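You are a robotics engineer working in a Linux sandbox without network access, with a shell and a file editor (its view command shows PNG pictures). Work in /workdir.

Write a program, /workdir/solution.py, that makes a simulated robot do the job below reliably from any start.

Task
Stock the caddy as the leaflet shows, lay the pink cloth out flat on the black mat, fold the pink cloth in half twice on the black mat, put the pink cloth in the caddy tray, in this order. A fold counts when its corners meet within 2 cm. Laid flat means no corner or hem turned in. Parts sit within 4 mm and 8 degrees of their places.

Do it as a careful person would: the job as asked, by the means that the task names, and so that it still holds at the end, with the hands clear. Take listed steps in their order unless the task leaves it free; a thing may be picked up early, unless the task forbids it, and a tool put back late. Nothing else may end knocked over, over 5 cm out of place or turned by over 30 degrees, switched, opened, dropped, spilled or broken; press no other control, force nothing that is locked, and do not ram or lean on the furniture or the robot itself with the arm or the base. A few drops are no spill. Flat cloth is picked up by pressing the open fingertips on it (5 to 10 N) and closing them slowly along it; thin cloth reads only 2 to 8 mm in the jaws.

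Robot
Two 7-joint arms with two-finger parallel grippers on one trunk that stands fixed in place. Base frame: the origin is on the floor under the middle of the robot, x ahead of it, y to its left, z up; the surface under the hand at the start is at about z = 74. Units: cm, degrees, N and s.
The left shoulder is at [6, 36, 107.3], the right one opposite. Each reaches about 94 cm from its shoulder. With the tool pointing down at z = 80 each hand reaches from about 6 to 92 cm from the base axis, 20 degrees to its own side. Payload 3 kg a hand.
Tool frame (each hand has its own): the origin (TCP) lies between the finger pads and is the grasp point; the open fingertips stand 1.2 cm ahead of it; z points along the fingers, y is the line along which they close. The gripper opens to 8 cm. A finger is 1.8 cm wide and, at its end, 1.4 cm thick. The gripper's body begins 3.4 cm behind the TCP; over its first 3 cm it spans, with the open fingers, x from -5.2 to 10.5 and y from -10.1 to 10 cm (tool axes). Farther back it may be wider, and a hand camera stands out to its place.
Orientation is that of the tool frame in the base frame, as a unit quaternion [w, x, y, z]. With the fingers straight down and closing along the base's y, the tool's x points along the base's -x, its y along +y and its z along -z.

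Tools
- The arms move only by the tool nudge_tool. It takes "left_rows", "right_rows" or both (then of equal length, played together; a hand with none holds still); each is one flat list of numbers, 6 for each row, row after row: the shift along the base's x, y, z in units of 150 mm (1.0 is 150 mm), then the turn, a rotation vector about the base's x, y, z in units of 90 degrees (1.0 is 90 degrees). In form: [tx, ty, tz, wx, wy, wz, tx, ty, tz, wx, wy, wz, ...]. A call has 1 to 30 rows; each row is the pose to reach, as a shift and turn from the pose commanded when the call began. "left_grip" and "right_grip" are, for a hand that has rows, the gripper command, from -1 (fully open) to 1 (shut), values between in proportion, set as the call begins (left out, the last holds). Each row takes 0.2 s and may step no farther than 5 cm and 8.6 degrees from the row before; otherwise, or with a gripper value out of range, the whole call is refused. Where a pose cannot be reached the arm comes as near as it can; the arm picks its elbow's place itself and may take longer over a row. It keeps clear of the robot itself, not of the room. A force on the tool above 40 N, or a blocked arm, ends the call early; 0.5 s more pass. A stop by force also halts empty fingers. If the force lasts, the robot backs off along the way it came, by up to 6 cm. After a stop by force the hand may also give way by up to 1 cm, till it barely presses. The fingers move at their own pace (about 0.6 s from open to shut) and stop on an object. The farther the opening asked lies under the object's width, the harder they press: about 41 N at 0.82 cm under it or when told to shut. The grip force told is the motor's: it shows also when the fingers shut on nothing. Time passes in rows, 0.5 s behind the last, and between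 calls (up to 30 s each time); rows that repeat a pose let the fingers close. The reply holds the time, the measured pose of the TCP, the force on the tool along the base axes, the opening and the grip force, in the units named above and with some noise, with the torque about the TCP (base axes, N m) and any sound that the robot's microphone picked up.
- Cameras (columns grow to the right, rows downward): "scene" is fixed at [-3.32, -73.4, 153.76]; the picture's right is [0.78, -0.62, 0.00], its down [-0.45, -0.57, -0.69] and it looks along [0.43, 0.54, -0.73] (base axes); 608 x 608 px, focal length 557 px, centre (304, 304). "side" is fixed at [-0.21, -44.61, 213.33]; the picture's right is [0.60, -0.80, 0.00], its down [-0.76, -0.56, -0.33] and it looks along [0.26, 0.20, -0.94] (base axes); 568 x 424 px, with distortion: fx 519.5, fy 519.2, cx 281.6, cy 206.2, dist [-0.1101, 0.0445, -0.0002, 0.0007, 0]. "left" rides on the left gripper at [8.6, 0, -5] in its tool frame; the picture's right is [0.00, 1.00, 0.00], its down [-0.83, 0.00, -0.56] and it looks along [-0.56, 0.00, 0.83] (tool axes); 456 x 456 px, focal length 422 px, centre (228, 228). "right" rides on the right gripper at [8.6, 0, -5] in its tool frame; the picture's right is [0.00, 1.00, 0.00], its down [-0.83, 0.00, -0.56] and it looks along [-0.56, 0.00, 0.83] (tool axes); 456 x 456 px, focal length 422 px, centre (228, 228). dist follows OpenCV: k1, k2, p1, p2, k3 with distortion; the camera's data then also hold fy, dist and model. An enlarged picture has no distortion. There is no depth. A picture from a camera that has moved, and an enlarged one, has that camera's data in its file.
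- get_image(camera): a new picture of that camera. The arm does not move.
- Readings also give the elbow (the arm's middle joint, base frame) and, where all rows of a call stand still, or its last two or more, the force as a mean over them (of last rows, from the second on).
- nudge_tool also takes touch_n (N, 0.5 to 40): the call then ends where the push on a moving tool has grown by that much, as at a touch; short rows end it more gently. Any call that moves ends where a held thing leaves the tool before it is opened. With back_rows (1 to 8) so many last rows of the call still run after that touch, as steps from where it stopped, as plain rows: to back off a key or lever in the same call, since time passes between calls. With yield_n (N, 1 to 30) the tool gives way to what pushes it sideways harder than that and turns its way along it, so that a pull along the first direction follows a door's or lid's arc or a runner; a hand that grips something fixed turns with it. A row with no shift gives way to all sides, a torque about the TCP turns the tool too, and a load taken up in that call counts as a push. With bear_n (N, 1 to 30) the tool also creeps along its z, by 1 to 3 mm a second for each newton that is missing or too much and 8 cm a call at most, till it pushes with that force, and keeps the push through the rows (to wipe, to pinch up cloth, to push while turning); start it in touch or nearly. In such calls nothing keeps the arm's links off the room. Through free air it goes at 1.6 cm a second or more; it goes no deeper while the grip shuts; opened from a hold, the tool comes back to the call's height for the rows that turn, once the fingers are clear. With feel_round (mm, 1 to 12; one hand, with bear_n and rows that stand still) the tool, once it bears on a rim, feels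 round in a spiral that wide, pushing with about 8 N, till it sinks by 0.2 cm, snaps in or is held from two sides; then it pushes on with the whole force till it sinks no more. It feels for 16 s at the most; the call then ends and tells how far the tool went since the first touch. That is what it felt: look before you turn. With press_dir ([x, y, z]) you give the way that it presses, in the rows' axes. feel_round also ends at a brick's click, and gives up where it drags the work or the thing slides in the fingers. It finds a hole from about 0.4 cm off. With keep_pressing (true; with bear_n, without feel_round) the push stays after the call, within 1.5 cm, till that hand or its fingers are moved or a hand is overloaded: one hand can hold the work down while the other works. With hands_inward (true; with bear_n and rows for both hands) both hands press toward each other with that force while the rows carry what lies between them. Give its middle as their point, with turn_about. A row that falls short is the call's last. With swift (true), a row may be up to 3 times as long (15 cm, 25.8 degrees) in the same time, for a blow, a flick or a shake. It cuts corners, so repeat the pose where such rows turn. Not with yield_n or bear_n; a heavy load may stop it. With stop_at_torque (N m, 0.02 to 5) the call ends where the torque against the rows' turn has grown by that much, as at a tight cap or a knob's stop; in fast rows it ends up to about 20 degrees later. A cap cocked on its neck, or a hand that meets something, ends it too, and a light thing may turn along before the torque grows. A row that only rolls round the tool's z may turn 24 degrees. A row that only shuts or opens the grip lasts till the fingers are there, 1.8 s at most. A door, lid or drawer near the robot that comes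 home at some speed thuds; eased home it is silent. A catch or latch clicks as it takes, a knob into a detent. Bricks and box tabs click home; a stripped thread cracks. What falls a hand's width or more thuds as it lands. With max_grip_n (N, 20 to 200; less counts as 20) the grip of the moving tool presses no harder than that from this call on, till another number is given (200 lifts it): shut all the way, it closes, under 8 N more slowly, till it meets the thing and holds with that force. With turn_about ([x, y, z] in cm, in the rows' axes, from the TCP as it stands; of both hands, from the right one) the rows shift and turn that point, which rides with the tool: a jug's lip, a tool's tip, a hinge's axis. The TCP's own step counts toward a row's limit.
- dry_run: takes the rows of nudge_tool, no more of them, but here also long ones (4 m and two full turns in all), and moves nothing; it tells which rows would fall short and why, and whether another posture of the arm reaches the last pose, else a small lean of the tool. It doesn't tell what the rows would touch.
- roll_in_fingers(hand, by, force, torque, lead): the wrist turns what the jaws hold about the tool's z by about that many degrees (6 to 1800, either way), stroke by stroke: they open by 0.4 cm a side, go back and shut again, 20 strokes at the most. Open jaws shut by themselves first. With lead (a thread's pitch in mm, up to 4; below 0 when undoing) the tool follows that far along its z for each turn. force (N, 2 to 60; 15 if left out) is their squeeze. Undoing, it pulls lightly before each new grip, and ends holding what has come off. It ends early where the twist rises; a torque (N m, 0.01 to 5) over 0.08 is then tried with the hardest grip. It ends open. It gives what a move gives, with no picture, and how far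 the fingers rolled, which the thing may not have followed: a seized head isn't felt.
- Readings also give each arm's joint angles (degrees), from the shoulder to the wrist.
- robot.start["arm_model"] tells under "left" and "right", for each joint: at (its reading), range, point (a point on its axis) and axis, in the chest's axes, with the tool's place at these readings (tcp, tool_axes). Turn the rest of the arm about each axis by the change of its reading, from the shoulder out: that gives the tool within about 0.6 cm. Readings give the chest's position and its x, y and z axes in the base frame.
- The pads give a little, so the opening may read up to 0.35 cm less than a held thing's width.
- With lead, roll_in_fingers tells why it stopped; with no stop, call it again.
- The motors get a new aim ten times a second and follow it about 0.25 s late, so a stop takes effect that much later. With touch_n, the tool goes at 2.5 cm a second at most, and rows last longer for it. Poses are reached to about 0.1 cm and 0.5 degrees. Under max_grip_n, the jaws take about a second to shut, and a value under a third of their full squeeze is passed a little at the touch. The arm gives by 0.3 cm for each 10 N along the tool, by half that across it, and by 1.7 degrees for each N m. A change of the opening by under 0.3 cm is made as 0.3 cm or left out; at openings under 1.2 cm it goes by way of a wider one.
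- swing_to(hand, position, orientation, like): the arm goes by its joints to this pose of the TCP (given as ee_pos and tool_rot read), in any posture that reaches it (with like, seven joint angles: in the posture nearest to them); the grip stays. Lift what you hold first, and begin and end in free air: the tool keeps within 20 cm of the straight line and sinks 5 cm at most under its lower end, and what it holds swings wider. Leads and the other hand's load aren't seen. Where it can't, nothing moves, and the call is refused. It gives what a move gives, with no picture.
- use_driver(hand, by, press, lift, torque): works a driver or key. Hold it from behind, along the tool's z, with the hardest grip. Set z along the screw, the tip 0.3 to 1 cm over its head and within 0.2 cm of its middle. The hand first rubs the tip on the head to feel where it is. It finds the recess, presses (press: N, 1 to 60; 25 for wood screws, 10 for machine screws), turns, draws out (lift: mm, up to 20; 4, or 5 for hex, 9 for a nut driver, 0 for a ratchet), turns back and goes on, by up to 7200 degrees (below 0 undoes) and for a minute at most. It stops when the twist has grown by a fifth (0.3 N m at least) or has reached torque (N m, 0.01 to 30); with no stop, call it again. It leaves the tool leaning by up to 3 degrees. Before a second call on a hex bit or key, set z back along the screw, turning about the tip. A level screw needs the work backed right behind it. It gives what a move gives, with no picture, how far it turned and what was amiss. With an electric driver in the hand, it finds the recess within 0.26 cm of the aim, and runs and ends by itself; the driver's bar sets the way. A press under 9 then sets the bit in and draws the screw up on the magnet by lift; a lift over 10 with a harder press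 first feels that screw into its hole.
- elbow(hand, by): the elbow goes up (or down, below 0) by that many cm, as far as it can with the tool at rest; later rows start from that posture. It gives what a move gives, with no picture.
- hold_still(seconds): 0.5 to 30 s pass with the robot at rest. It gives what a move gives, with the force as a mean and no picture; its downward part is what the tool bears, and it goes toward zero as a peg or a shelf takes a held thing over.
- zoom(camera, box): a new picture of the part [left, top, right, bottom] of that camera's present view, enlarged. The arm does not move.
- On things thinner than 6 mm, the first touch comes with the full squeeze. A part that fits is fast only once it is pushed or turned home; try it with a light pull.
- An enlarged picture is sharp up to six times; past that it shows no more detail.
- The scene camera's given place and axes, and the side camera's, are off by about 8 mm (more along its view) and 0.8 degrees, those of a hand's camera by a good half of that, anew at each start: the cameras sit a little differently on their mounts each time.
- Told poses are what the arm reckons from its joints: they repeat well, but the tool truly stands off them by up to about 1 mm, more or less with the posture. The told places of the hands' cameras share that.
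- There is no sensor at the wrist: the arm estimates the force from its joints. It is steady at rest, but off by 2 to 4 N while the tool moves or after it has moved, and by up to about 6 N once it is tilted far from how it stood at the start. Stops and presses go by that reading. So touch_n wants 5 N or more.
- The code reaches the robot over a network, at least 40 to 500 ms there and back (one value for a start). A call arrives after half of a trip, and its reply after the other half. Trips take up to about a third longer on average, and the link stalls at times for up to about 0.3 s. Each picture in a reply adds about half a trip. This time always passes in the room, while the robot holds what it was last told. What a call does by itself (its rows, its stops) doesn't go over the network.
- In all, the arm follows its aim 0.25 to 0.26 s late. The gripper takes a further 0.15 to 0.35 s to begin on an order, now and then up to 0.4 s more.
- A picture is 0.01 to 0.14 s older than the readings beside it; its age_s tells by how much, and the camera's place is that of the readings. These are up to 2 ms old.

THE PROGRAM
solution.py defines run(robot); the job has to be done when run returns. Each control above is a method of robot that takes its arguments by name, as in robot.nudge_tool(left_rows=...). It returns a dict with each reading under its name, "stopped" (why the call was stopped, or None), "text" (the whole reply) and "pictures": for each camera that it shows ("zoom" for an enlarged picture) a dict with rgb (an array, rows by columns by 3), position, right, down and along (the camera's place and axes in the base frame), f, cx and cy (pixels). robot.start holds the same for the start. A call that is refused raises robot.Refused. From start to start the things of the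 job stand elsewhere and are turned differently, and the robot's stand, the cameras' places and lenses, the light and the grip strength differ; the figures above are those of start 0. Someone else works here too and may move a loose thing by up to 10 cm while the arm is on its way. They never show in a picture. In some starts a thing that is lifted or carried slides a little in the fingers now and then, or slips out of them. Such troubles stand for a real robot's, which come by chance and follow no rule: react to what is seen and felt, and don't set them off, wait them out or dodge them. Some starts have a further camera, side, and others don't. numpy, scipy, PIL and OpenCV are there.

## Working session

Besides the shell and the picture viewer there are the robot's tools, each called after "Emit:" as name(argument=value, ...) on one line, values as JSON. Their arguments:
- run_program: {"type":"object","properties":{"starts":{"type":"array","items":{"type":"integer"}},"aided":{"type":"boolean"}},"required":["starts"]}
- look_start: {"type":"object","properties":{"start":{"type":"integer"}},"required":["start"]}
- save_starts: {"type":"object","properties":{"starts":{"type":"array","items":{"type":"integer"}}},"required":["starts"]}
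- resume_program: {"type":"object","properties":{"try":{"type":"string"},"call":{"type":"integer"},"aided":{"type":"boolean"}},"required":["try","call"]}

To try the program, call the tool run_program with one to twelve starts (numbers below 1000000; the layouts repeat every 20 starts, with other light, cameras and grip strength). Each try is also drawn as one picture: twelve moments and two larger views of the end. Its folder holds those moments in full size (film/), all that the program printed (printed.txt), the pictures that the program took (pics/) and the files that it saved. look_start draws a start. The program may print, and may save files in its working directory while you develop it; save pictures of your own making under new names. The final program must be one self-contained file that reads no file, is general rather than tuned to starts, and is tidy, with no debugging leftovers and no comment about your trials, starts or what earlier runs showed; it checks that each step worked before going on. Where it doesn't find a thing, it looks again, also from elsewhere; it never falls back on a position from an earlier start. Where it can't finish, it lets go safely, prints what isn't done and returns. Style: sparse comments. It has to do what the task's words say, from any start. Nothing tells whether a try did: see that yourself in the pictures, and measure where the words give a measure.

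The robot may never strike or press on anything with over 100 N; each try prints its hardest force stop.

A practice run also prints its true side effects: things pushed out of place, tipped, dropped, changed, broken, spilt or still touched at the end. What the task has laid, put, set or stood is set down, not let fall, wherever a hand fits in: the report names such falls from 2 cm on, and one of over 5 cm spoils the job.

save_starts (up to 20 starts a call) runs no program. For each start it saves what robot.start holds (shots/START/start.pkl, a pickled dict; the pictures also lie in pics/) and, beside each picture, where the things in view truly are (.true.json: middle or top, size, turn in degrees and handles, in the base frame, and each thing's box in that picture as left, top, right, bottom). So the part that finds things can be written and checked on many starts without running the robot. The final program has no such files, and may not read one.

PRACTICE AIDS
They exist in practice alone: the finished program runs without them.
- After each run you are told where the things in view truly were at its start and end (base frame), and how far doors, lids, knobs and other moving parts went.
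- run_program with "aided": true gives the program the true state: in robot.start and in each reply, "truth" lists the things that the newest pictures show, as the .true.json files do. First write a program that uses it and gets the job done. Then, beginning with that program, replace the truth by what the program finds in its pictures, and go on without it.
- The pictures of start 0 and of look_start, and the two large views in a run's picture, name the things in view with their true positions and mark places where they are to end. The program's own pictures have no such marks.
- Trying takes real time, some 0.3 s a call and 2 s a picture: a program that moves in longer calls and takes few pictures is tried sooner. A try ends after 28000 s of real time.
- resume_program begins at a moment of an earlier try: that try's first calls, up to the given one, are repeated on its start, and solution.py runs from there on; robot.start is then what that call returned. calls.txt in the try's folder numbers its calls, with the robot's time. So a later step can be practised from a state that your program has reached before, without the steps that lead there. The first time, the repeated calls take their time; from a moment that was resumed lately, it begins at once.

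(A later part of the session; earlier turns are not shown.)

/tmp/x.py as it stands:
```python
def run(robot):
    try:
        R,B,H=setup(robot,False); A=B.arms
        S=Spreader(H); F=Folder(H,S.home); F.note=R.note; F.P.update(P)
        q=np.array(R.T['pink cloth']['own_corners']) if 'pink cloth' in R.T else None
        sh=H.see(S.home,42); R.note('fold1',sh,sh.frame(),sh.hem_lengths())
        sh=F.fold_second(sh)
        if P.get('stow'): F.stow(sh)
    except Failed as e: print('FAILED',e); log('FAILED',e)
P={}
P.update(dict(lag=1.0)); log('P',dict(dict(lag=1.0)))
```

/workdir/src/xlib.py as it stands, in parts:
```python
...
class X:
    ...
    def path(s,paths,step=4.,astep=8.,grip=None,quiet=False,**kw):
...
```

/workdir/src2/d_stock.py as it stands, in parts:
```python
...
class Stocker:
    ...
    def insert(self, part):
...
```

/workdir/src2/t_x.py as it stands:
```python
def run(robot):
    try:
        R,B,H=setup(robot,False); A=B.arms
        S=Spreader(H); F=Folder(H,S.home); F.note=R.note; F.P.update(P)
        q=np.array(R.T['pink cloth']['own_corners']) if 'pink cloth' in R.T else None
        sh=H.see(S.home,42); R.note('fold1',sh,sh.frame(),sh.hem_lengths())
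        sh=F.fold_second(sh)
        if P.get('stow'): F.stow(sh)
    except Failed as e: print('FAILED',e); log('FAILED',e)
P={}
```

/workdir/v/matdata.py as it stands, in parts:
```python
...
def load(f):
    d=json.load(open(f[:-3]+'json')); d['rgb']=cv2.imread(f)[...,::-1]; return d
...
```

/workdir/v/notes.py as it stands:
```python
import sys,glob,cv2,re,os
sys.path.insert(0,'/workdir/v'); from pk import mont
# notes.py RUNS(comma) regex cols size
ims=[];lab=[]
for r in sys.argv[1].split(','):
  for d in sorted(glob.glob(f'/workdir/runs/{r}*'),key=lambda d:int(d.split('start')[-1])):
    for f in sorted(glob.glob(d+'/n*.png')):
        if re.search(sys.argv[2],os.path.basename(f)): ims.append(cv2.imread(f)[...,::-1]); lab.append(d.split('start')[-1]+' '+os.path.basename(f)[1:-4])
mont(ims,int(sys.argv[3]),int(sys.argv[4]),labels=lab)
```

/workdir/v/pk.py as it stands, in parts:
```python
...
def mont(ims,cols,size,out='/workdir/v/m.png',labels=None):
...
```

View /workdir/v/m.png

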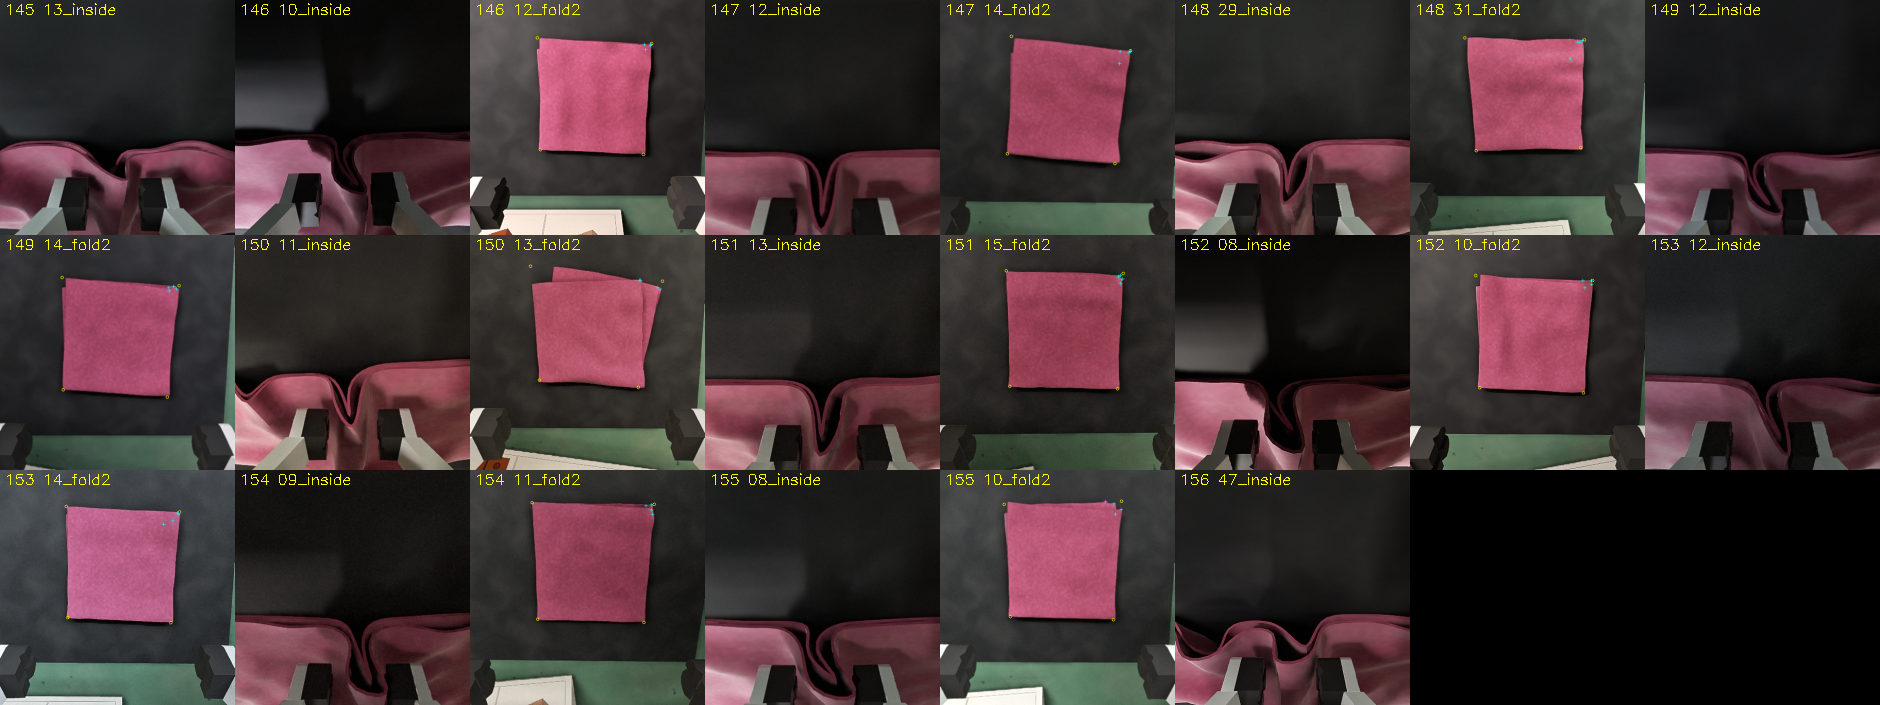

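```bash
cd /workdir; for d in runs/102_* runs/109_* runs/110_*; do grep -H "scooped" $d/log.txt | sed 's/runs.//; s/.log.txt//' | cut -c1-190; done; rm -f v/m.png; python3 v/notes.py 110 "hang|laid|tray" 9 210
```

```text
102_start120:[154] 313 scooped 0.88 | ([[52.7, -2.3, 75.1], [51.2, -2.4, 74.5], [53.0, -1.4, 77.3], [51.7, -1.1, 76.2]], 0.23, 77.7, [1.7, 3.5])
102_start121:[420] 952 scooped 0.99 | ([[55.6, -2.6, 75.5], [56.7, -2.6, 75.9], [56.6, -2.7, 75.4], [54.8, -2.8, 75.1]], 0.22, 77.7, [0.9, 2.1])
102_start122:[198] 406 scooped 0.83 | ([[61.1, 12.4, 76.3], [61.0, 13.0, 75.7], [61.2, 12.3, 74.5], [59.7, 12.1, 74.4]], 0.23, 77.7, [1.4, 2.4])
102_start123:[144] 325 scooped 0.88 | ([[66.4, 14.3, 75.4], [66.2, 15.3, 76.0], [66.1, 15.2, 76.3], [64.7, 14.3, 75.1]], 0.21, 77.6, [1.2, 2.1])
102_start125:[144] 334 scooped 0.69 | ([[54.1, 19.0, 74.8], [53.9, 19.4, 75.4], [53.8, 19.6, 75.8], [52.8, 18.7, 74.4]], 0.22, 77.3, [0.7, 1.9])
102_start126:[237] 518 scooped 0.82 | ([[55.5, -6.5, 75.1], [55.4, -6.6, 75.8], [55.5, -6.4, 76.3], [54.8, -7.0, 74.6]], 0.23, 77.7, [0.7, 1.9])
102_start129:[174] 366 scooped 1.32 | ([[53.1, 12.8, 76.2], [52.3, 13.8, 74.4], [53.3, 12.6, 76.4], [53.0, 11.9, 76.2]], 0.22, 77.8, [0.8, 2.7])
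102_start130:[213] 539 scooped 0.84 | ([[54.1, 13.0, 74.4], [52.6, 12.4, 75.0], [53.3, 13.6, 75.7], [54.3, 12.6, 76.0]], 0.22, 77.4, [1.6, 2.0])
102_start132:[160] 347 scooped 0.67 | ([[53.1, -17.7, 75.5], [52.5, -16.7, 74.4], [54.0, -16.9, 75.8], [54.2, -17.2, 75.2]], 0.23, 77.5, [1.2, 2.1])
109_start133:[213] 440 scooped 0.59 | ([[49.5, -8.1, 76.3], [50.1, -7.5, 76.6], [51.1, -8.7, 74.7], [51.2, -8.7, 76.1]], 0.21, 78.1, [1.4, 2.5])
109_start134:[390] 869 scooped 0.55 | ([[59.4, -5.5, 78.8], [62.1, -4.3, 74.6], [60.3, -4.1, 76.5], [60.0, -3.3, 77.9]], 0.22, 79.0, [2.5, 5.1])
109_start135:[293] 630 scooped 0.9 | ([[53.9, -8.7, 75.5], [54.4, -9.0, 75.5], [55.5, -8.8, 75.5], [54.9, -8.2, 75.8]], 0.22, 77.8, [0.9, 1.6])
109_start138:[291] 614 scooped 0.84 | ([[60.2, 1.0, 76.1], [62.9, -0.3, 78.6], [61.0, 0.7, 75.4], [60.2, 0.8, 75.7]], 0.23, 78.6, [0.9, 4.1])
110_start146:[181] 472 scooped 0.68 | ([[54.8, -6.6, 75.4], [55.6, -6.6, 76.8], [55.4, -6.7, 74.4], [56.4, -7.9, 74.6]], 0.22, 78.3, [1.6, 2.7])
110_start147:[228] 515 scooped 0.82 | ([[45.1, 7.7, 75.6], [45.4, 7.6, 75.6], [46.4, 7.7, 74.4], [45.3, 7.9, 76.2]], 0.22, 77.7, [0.7, 2.1])
110_start148:[473] 1144 scooped 0.65 | ([[55.1, 11.8, 76.7], [56.9, 13.1, 75.4], [54.8, 11.0, 74.9], [54.8, 11.4, 76.8]], 0.23, 78.3, [1.9, 3.0])
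110_start149:[196] 504 scooped 0.55 | ([[50.7, 14.1, 78.4], [51.7, 11.7, 79.0], [51.7, 14.0, 75.0], [51.0, 12.9, 77.0]], 0.22, 79.0, [2.4, 4.6])
110_start151:[231] 552 scooped 0.75 | ([[49.4, 2.3, 76.3], [49.9, 1.8, 75.6], [50.8, 1.7, 74.6], [49.7, 2.3, 76.1]], 0.22, 77.7, [0.7, 2.3])
110_start152:[156] 372 scooped 0.88 | ([[49.7, -17.9, 76.2], [50.1, -17.9, 76.2], [51.2, -18.2, 74.3], [50.0, -18.0, 75.2]], 0.21, 77.9, [1.0, 2.4])
110_start153:[229] 525 scooped 1.02 | ([[50.3, -7.3, 76.2], [50.4, -7.1, 76.8], [50.8, -7.8, 74.3], [50.6, -7.9, 76.3]], 0.23, 78.2, [0.7, 2.6])
110_start154:[172] 397 scooped 0.66 | ([[59.2, -3.5, 75.4], [59.7, -2.9, 75.7], [60.1, -3.3, 74.5], [59.5, -3.6, 75.4]], 0.21, 77.7, [0.8, 1.3])
110_start155:[158] 362 scooped 1.22 | ([[53.7, -7.5, 75.6], [54.8, -7.3, 75.7], [55.3, -7.7, 74.5], [53.9, -7.7, 75.5]], 0.23, 77.4, [1.0, 2.0])
```

View /workdir/v/m.png

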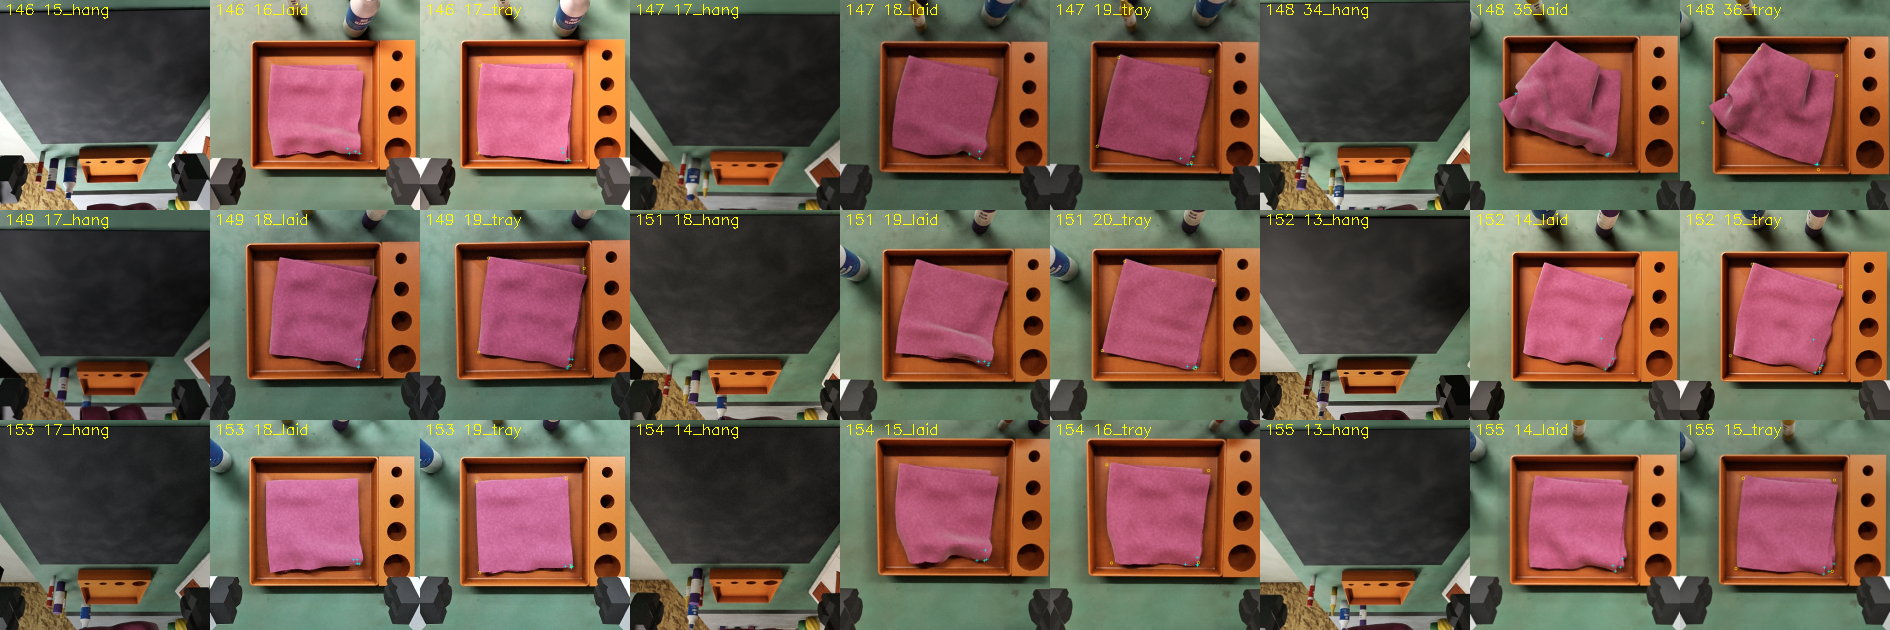

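```bash
cd /workdir && sed -n 1,25p v/reg.py; rm -f v/m.png; python3 - <<'E'
import sys,glob,cv2,pickle,numpy as np
sys.path.insert(0,'v'); from pk import mont
ims=[];lab=[]
for d in sorted(glob.glob('runs/110_*')):
    fs=sorted(glob.glob(d+'/n*side.pkl'))
    if len(fs)<2: continue
    v,c=pickle.load(open(fs[1],'rb')); q=np.array(c['own_corners']).mean(0)
    l=(q-v['place'])@v['axes']; p=(v['centre']+v['f']*l[:2]/l[2]).astype(int)
    im=v['rgb'][max(p[1]-45,0):p[1]+115,max(p[0]-115,0):p[0]+45]
    ims.append(cv2.resize(im,(480,480),interpolation=cv2.INTER_CUBIC)); lab.append(d[-3:])
mont(ims,5,380,labels=lab)
E
```

```text
import sys,glob,re,pickle,numpy as np
exec(''.join(open(f'/workdir/src2/{f}.py').read() for f in('a_base','b_vision','e_shape')))
np.set_printoptions(precision=1,suppress=True,linewidth=200,sign=' ')
def loadview(f):
    d,c=pickle.load(open(f,'rb')); v=View.__new__(View); v.__dict__.update(d); v.rgb=v.rgb.astype(np.float32); v.smooth=cv2.GaussianBlur(v.rgb,(0,0),0.8); v.hsv=cv2.cvtColor(v.smooth,cv2.COLOR_RGB2HSV); return v,c
if __name__=='__main__':
  rows=[]
  for r in sys.argv[1].split(','):
    for f in sorted(glob.glob(f'/workdir/runs/{r}*/n*_fold2.pkl')):
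        v,c=loadview(f); s=Shape(v,MAT_TOP+0.4); q=np.array(c['own_corners'])
        D=np.linalg.norm(q[:,None]-q,axis=2).max(); D2=np.linalg.norm(q[:,None,:2]-q[:,:2],axis=2).max()
        b=Box.around(s.outline)
        rows.append((D2,f"{f[14:-4]:28} {D:.1f} xy {D2:.1f} ptp {np.ptp(q,axis=0)} hems(r,f,l,n) {s.hem_lengths()} box {b.size} area {s.area:.0f} short {s.shortfalls()}"))
  for _,l in sorted(rows): print(l)
```

View /workdir/v/m.png

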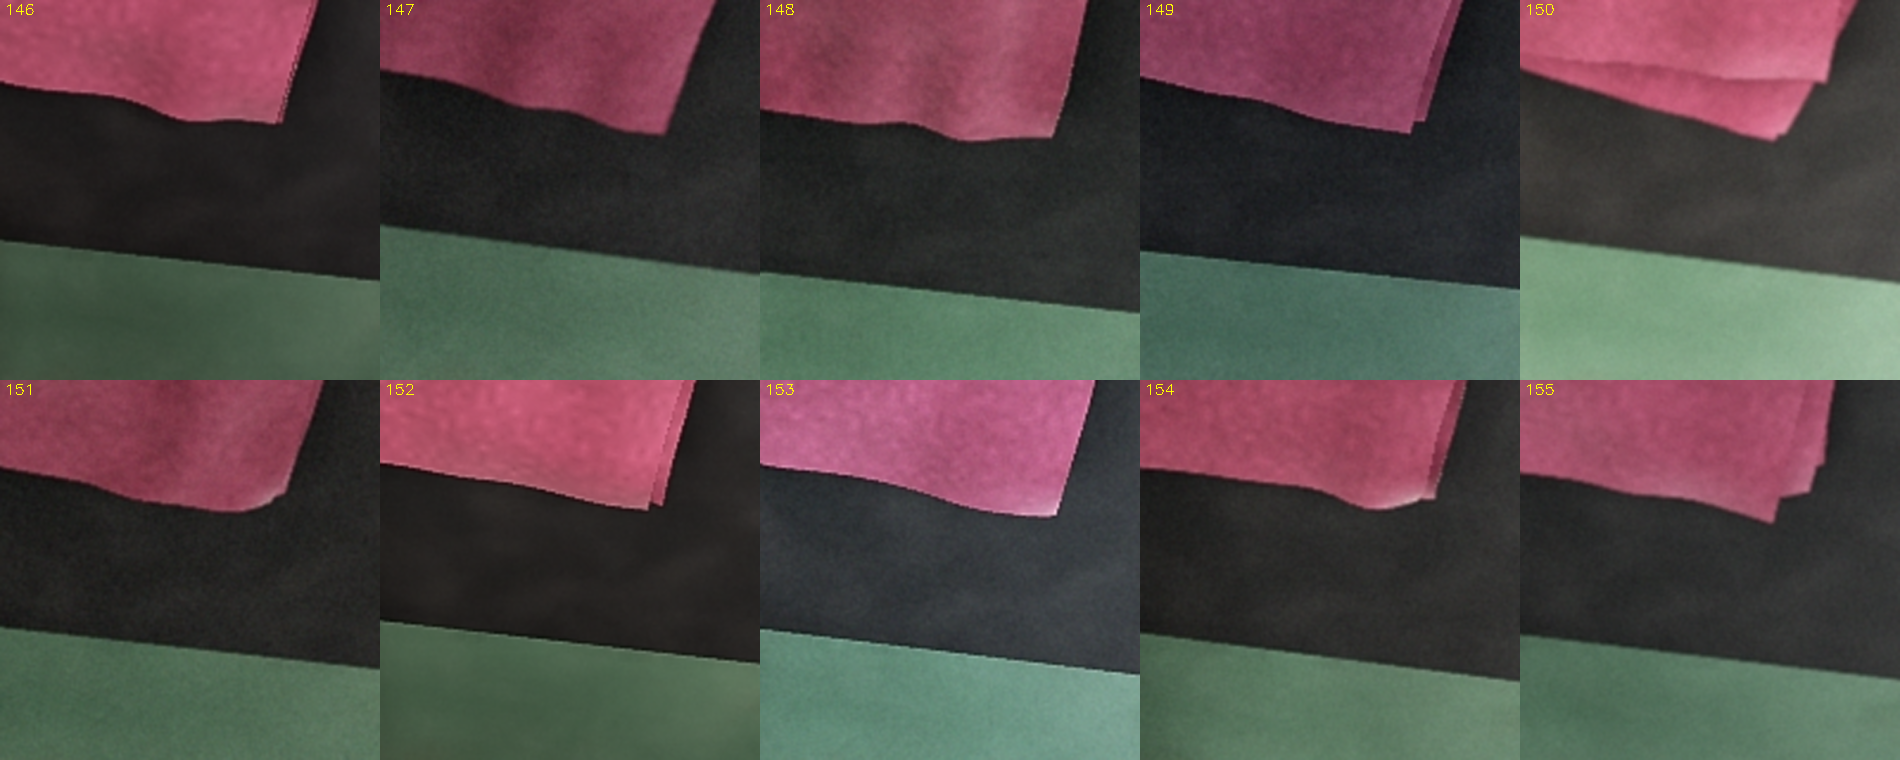

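```bash
cd /workdir && cp src2/h_fold.py src2/x_fold_C.txt && sed -n '/folding and stowing/,/^STATES/p' runs/102_start120/solution.py | sed -n '1,175p' > /tmp/A.py; diff <(sed -n '1,200p' /tmp/A.py) src2/h_fold.py
```

```text
0a1,2
> 
> 
19c21
<         self.P = dict(side=4.5, slant=35, o=6.5, end=3.5, g=0.0, pats=((-3.5, 4.5), (-3.5, 0)))
---
>         self.P = dict(side=4.5, slant=35, o=6.5, end=3.5, g=0.0, pats=((3.5, 4.5), (3.5, 0)), way=FIN_WAY, rb=0.0, lag=0.5, lo=2.4, hover=0.45, inset=-0.22, ro=5)
31,32c33,34
<         way = [(start + run * direction, z) for run, z in FOLD_WAY] + [(end, FOLD_END)]
<         paths = {h: [shifted(p, dz=9)] + [pose(xy + SIDE[h] * across * norm(span) / 2, TABLE + z + thickness, p[3] + turn, p[4])
---
>         way = [(start + run * direction, z) for run, z in FOLD_WAY if run < norm(end - start) - 0.5] + [(end, FOLD_END)]
>         paths = {h: [shifted(p, dz=9)] + [pose(xy + SIDE[h] * (across * norm(span) - direction * self.P['lag'] * (thickness > 0)) / 2, TABLE + z + thickness, p[3] + turn, p[4])
50c52
<         self.draw_out(self.home + 15 * self.mat.v, self.home - 6.5 * self.mat.v)
---
>         self.draw_out(self.home + 17 * self.mat.v, self.home - 4.5 * self.mat.v)
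59c61
<         inset = -0.22
---
>         inset = self.P['inset']
62c64
<                 self.do.pinch({RIGHT: touching(fold + inset * heading(yaw), 0, yaw, 16)}, opening=5, lift=0.1)
---
>                 self.do.pinch({RIGHT: touching(fold + inset * heading(yaw), 0, yaw, 16)}, opening=self.P['ro'], lift=0.1)
76c78
<         self.take_fold(fold, yaw)
---
>         self.take_fold(fold + self.P['rb'] * heading(yaw - 90), yaw)
78c80
<         self.bench.travel({LEFT: shifted(guide, *10 * out)}, opening=2.4)
---
>         self.bench.travel({LEFT: shifted(guide, *10 * out)}, opening=self.P['lo'])
80c82
<         self.do.press([LEFT], -0.45)
---
>         self.do.press([LEFT], -self.P['hover'])
83,84c85,86
<         self.do.carry({RIGHT: [pose(held[:2] - back * out, held[2] + rise, yaw, pitch) for back, rise, pitch, _, _ in FIN_WAY],
<                        LEFT: [shifted(guide, *-ahead * out, rise) for _, _, _, ahead, rise in FIN_WAY]}, step=0.6)
---
>         self.do.carry({RIGHT: [pose(held[:2] - back * out, held[2] + rise, yaw, pitch) for back, rise, pitch, _, _ in self.P['way']],
>                        LEFT: [shifted(guide, *-ahead * out, rise) for _, _, _, ahead, rise in self.P['way']]}, step=0.6)
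102,104c104,106
<         end = self.mat.point(max(-15, 41 - x), side)
<         self.draw_out(self.mat.point(min(12, 77 - x), side), end, 0.2)
<         shape = self.do.see(end + 6.5 * self.mat.u, 30)
---
>         end = self.mat.point(min(9, 74 - x), side)
>         self.draw_out(self.mat.point(max(-15, 39 - x), side), end, 0.2)
>         shape = self.do.see(end - 6.5 * self.mat.u, 30)
105a108,111
>         corner = shape.frame()[3]
>         self.bench.rest(LEFT)
>         self.note("side", self.bench.look(RIGHT, corner, TABLE, 32, yaw=100, above=(44, 4)))
>         self.note("side", self.bench.look(RIGHT, corner, TABLE, 24, yaw=0, above=(24, 4)))
115,116c121,122
<         inward, wide = heading(yaw - 90), self.P['o']
<         start = leaned(RIGHT, pose(hem + (wide / 2 - 0.5) * inward, TABLE + 1.5, yaw, 0, -4), 10, False)
---
>         inward, wide = heading(yaw + 90), self.P['o']
>         start = leaned(RIGHT, pose(hem + (wide / 2 - 0.5) * inward, TABLE + 1.5, yaw, 0, 4), 10, False)
123c129
<             self.arms.move(RIGHT, pose(start[:2] + (wide - opening) / 2 * inward, z, *start[3:5], -roll), opening=opening)
---
>             self.arms.move(RIGHT, pose(start[:2] + (wide - opening) / 2 * inward, z, *start[3:5], roll), opening=opening)
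150c156
<         self.scoop(shape.hem_at(box.point(self.P['side'], box.size[1] / 2), box.v), box.yaw)
---
>         self.scoop(shape.hem_at(box.point(-self.P['side'], box.size[1] / 2), box.v), box.yaw + 180)
153,154c159,160
<         end = tray.point(-self.P['end'], self.P['side'] - 0.5)
<         way = [pose(end + run * heading(tray.yaw - self.P['slant']), TABLE + z, tray.yaw + 90) for run, z in STOW_WAY]
---
>         end = tray.point(self.P['end'], self.P['side'] - 0.5)
>         way = [pose(end + run * heading(tray.yaw + 180 + self.P['slant']), TABLE + z, tray.yaw + 90) for run, z in STOW_WAY]
168,175d173
< 
< 
< # ---------------------------------------------------------------- the job
< 
< ATTEMPTS = 5
< 
< 
< def put_cloth_away(handler, done):
```

```bash
cd /workdir; ls; ls src2; cat mk2.sh; cat x.sh; wc -l src2/*; cat src2/h_fold.py
```

```text
last.sh
lg.sh
mk.sh
mk2.sh
mont.py
pics
runs
shots
solution.py
src
src2
start0
v
x.sh
xs.sh
a_base.py
b_vision.py
c_bench.py
d_stock.py
e_shape.py
f_hands.py
g_spread.py
h_fold.py
i_run.py
t_air.py
t_chat.py
t_data.py
t_dev.py
t_pile.py
t_run.py
t_stock.py
t_x.py
t_x_fin.py
t_x_fold.py
t_x_stow.py
x_fold_C.txt
#!/bin/bash
# mk2.sh testfile [try:call ...]
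cd /workdir; T=${1:-src2/t_run.py}; shift
python3 - "$@" > /tmp/states.py <<'PY'
import sys
S={}
for a in sys.argv[1:]:
    r,c=a.split(':'); t=[l.split()[1] for l in open(f'/workdir/runs/{r}/calls.txt') if l.split()[0]==c][0]
    S[t]=eval([l for l in open(f'/workdir/runs/{r}/log.txt') if l.startswith('STATE')][0][6:])
print('STATES=',repr(S))
PY
cat src2/[a-s]_*.py /tmp/states.py src2/t_dev.py $T > solution.py; python3 -m pyflakes solution.py 2>/dev/null | grep -v "imported but" ; python3 -c "import ast;ast.parse(open('/workdir/solution.py').read())"
#!/bin/bash
# x.sh try:call 'python dict update'
cd /workdir; cp src2/t_x.py /tmp/x.py; echo "P.update($2); log('P',dict($2))" >> /tmp/x.py; ./mk2.sh /tmp/x.py $1
  198 src2/a_base.py
  266 src2/b_vision.py
  113 src2/c_bench.py
  128 src2/d_stock.py
  110 src2/e_shape.py
  193 src2/f_hands.py
  160 src2/g_spread.py
  173 src2/h_fold.py
   43 src2/i_run.py
   22 src2/t_air.py
   17 src2/t_chat.py
   41 src2/t_data.py
   71 src2/t_dev.py
    7 src2/t_pile.py
   30 src2/t_run.py
   16 src2/t_stock.py
   10 src2/t_x.py
   29 src2/t_x_fin.py
   39 src2/t_x_fold.py
   10 src2/t_x_stow.py
  173 src2/x_fold_C.txt
 1849 total


# ---------------------------------------------------------------- folding and stowing

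# While a hanging fold is drawn out: the hands' distance from where they start, and their height over the table.
FOLD_WAY = ((0, 20.0), (0, 16.8), (5, 15.0), (10, 11.0), (16, 5.5), (19, 3.8))
FOLD_END = 2.7
# The hand's way into the tray: its distance from where it ends, and its height over the table.
STOW_WAY = ((15.5, 16.0), (13.5, 13.0), (7.5, 10.5), (2.5, 6.5), (0, 3.8))
SCOOP_OPENING = 6.5
# Raising the fin: the right hand's way back, its rise and its pitch; the left hand's way after it and its rise.
FIN_WAY = ((1, 2, 8, 0.5, 0), (2.5, 2.8, 5, 1.4, 0), (3.7, 3.3, 2, 2.2, 0.3), (3.7, 3.3, 2, 2.2, 0.9))


class Folder:
    """Folds by pinching both ends of the fold line, lifting till the halves hang together, and drawing them out."""

    def __init__(self, handler, home):
        self.do, self.arms, self.mat, self.home = handler, handler.arms, handler.mat, home
        self.bench = handler.bench
        self.P = dict(side=4.5, slant=35, o=6.5, end=3.5, g=0.0, pats=((3.5, 4.5), (3.5, 0)), way=FIN_WAY, rb=0.0, lag=0.5, lo=2.4, hover=0.45, inset=-0.22, ro=5)

    def note(self, *what):
        pass

    def draw_out(self, start, end, thickness=0.0):
        """Lays down what hangs between the hands, the point between them going from start to end."""
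        held = {h: self.arms.aim[h] for h in HANDS}
        direction, span = unit(end - start), held[LEFT][:2] - held[RIGHT][:2]
        across = vec(-direction[1], direction[0])
        across *= np.sign(across @ span)
        turn = wrap(bearing(across) - bearing(span))
        way = [(start + run * direction, z) for run, z in FOLD_WAY if run < norm(end - start) - 0.5] + [(end, FOLD_END)]
        paths = {h: [shifted(p, dz=9)] + [pose(xy + SIDE[h] * (across * norm(span) - direction * self.P['lag'] * (thickness > 0)) / 2, TABLE + z + thickness, p[3] + turn, p[4])
                                          for xy, z in way] for h, p in held.items()}
        self.do.carry({h: path[:2] for h, path in paths.items()}, step=2.0)
        self.do.carry({h: path[2:] for h, path in paths.items()}, step=1.5)
        self.do.release()

    def fold_first(self, shape):
        near_right, far_right, far_left, near_left = shape.frame()
        ends = {-1: (near_left + near_right) / 2, 1: (far_left + far_right) / 2}
        line = unit(ends[1] - ends[-1])
        far = LEFT if shape.centre[1] > 0 else RIGHT
        grips = {}
        for hand, side in ((OTHER[far], -1), (far, 1)):
            spot = ends[side] - side * 1.3 * line
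            worst = pose(spot - SIDE[hand] * 8 * self.mat.v, TABLE + 2, bearing(line))
            grips[hand] = touching(spot, 0, bearing(line), 15 if side < 0 else leaned(hand, worst, 16, False)[4])
        self.bench.rest(*HANDS)
        self.do.pinch(grips)
        self.draw_out(self.home + 17 * self.mat.v, self.home - 4.5 * self.mat.v)
        shape = self.do.see(self.home, 42)
        self.note("fold1", shape, shape.frame(), shape.hem_lengths(), shape.shortfalls())
        if not shape.fills(CLOTH, CLOTH / 2, (1.5, 1.0)):
            raise Failed("the corners of the first fold do not meet")
        return shape

    def take_fold(self, fold, yaw):
        """A pinch bears on the upper layer alone, except right at the fold."""
        inset = self.P['inset']
        for _ in range(5):
            try:
                self.do.pinch({RIGHT: touching(fold + inset * heading(yaw), 0, yaw, 16)}, opening=self.P['ro'], lift=0.1)
            except Failed:
                inset += 0.2
                continue
            if self.arms.width(RIGHT) > 0.29:
                return
            self.arms.move(RIGHT, shifted(self.arms.aim[RIGHT], dz=-0.11))
            self.do.release(opening=5)
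            inset -= 0.14
        raise Failed("the fingers did not get hold of the fold")

    def take_both_layers(self, fold, yaw):
        """Held at the fold and drawn back, both layers rise in a fin, which grows between the left fingertips."""
        out = heading(yaw)
        self.take_fold(fold + self.P['rb'] * heading(yaw - 90), yaw)
        held, guide = self.arms.aim[RIGHT], touching(fold + 12.2 * out + self.P['g'] * heading(yaw - 90), TABLE + 3.5, yaw - 180, 14)
        self.bench.travel({LEFT: shifted(guide, *10 * out)}, opening=self.P['lo'])
        self.bench.travel({LEFT: guide}, height=guide[2])
        self.do.press([LEFT], -self.P['hover'])
        guide[2] = self.arms.aim[LEFT][2]
        self.note("beak", self.bench.view(LEFT))
        self.do.carry({RIGHT: [pose(held[:2] - back * out, held[2] + rise, yaw, pitch) for back, rise, pitch, _, _ in self.P['way']],
                       LEFT: [shifted(guide, *-ahead * out, rise) for _, _, _, ahead, rise in self.P['way']]}, step=0.6)
        self.note("inside", self.bench.view(LEFT))
        self.do.shut([LEFT])
        self.do.holding.add(LEFT)
        self.note("shut", self.bench.view(LEFT), self.arms.width(LEFT), self.arms.width(RIGHT))
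        if self.arms.width(LEFT) < 0.33:
            raise Failed("the fingers did not get hold of both layers")
        left, right = self.arms.aim[LEFT], self.arms.aim[RIGHT]
        self.do.carry({LEFT: [pose(right[:2] + norm((left - right)[:3]) * out, right[2] + 1, yaw - 180, 14)],
                       RIGHT: [pose(right, right[2] + 1, yaw, 12)]}, step=1.0)

    def fold_second(self, shape):
        near_right, far_right, far_left, near_left = frame = shape.frame()
        yaw = bearing(far_right - near_right + far_left - near_left) + 90
        self.bench.rest(*HANDS)
        self.take_both_layers(shape.hem_at(frame.mean(0) - 7.5 * heading(yaw), -heading(yaw)), yaw)
        x, y = self.mat.centre
        side = np.clip(9 - y, -1, 1.8)
        end = self.mat.point(min(9, 74 - x), side)
        self.draw_out(self.mat.point(max(-15, 39 - x), side), end, 0.2)
        shape = self.do.see(end - 6.5 * self.mat.u, 30)
        self.note("fold2", shape, shape.frame(), shape.hem_lengths(), shape.shortfalls())
        corner = shape.frame()[3]
        self.bench.rest(LEFT)
        self.note("side", self.bench.look(RIGHT, corner, TABLE, 32, yaw=100, above=(44, 4)))
        self.note("side", self.bench.look(RIGHT, corner, TABLE, 24, yaw=0, above=(24, 4)))
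        if not shape.fills(CLOTH / 2, CLOTH / 2, (1.6, 1.6)):
            raise Failed("the corners of the second fold do not meet")
        return shape

    def scoop(self, hem, yaw):
        """Takes all four hems: one finger pushes them along the mat against the other, which stands on the cloth."""
        def low_tip(opening, roll):
            return heading(roll) @ (FINGERTIP, opening / 2 + 1.4)

        inward, wide = heading(yaw + 90), self.P['o']
        start = leaned(RIGHT, pose(hem + (wide / 2 - 0.5) * inward, TABLE + 1.5, yaw, 0, 4), 10, False)
        self.bench.travel({RIGHT: at_height(start, TABLE + 4)}, opening=wide)
        self.do.press([RIGHT], 0.12)
        start = self.arms.aim[RIGHT]
        for opening in np.arange(wide - 0.7, 0.7, -0.7):
            roll = min(4 * (wide + 1.4) / (opening + 1.4), 8)
            z = start[2] + low_tip(opening, roll) - low_tip(wide, 4)
            self.arms.move(RIGHT, pose(start[:2] + (wide - opening) / 2 * inward, z, *start[3:5], roll), opening=opening)
        self.do.shut([RIGHT])
        self.do.holding.add(RIGHT)
        held = self.arms.aim[RIGHT]
        self.note("scooped", self.arms.width(RIGHT))
        self.do.carry({RIGHT: [shifted(held, *run * inward, rise) for run, rise in ((2, 5), (7, 11), (11, 17), (11, 26))]}, step=1.8)

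    def hangs_folded(self):
        """Had a layer been missed, the cloth would have come open and still reach the mat."""
        under = self.arms.aim[RIGHT][:2]
        self.bench.travel({LEFT: pose(under + 26 * self.mat.v, TABLE + 20, self.mat.yaw - 90, 20)}, opening=8)
        view = self.bench.view(LEFT)
        pink = view.sample(pink_mask(view), Plan(under, 6, 0.2).xy, CLOTH_LEVEL).mean()
        self.note("hang", view, pink)
        self.bench.rest(LEFT)
        return pink < 0.03

    def pat(self, above):
        """Presses down the pleat that the fingers have left."""
        self.bench.travel({RIGHT: above}, height=above[2] + 2, opening=0)
        self.do.press([RIGHT], 0.11)
        self.arms.wait(0.5)
        self.arms.move(RIGHT, above)

    def stow(self, shape):
        self.bench.locate_caddy()
        tray, box = self.bench.tray(), Box.around(shape.outline)
        self.scoop(shape.hem_at(box.point(-self.P['side'], box.size[1] / 2), box.v), box.yaw + 180)
        if not self.hangs_folded():
            raise Failed("the cloth came open as it was lifted")
        end = tray.point(self.P['end'], self.P['side'] - 0.5)
        way = [pose(end + run * heading(tray.yaw + 180 + self.P['slant']), TABLE + z, tray.yaw + 90) for run, z in STOW_WAY]
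        self.do.carry({RIGHT: [at_height(self.arms.aim[RIGHT], TABLE + 33), at_height(way[0], TABLE + 33), way[0]]}, step=2.0)
        self.do.carry({RIGHT: way}, step=1.5)
        self.do.release(opening=3)
        self.do.last_seen = tray.centre
        self.note("laid", self.bench.look(RIGHT, tray.centre, TABLE, 32))
        for spot in self.P['pats']:
            self.pat(pose(tray.point(*spot), TABLE + 6, tray.yaw + 90))
        shape = Shape(self.bench.look(RIGHT, tray.centre, TABLE, 32), TABLE + 1.2)
        if shape.area < 15:
            raise Failed("the cloth is not in the tray")
        self.note("tray", shape, shape.frame(), shape.hem_lengths(), tray.local(shape.frame()))
        if not 0.2 < shape.area / CLOTH ** 2 < 0.27 or np.abs(tray.local(shape.outline)).max() > tray.size[0] / 2 + 0.6:
            raise Failed("the cloth does not lie folded in the tray")
```

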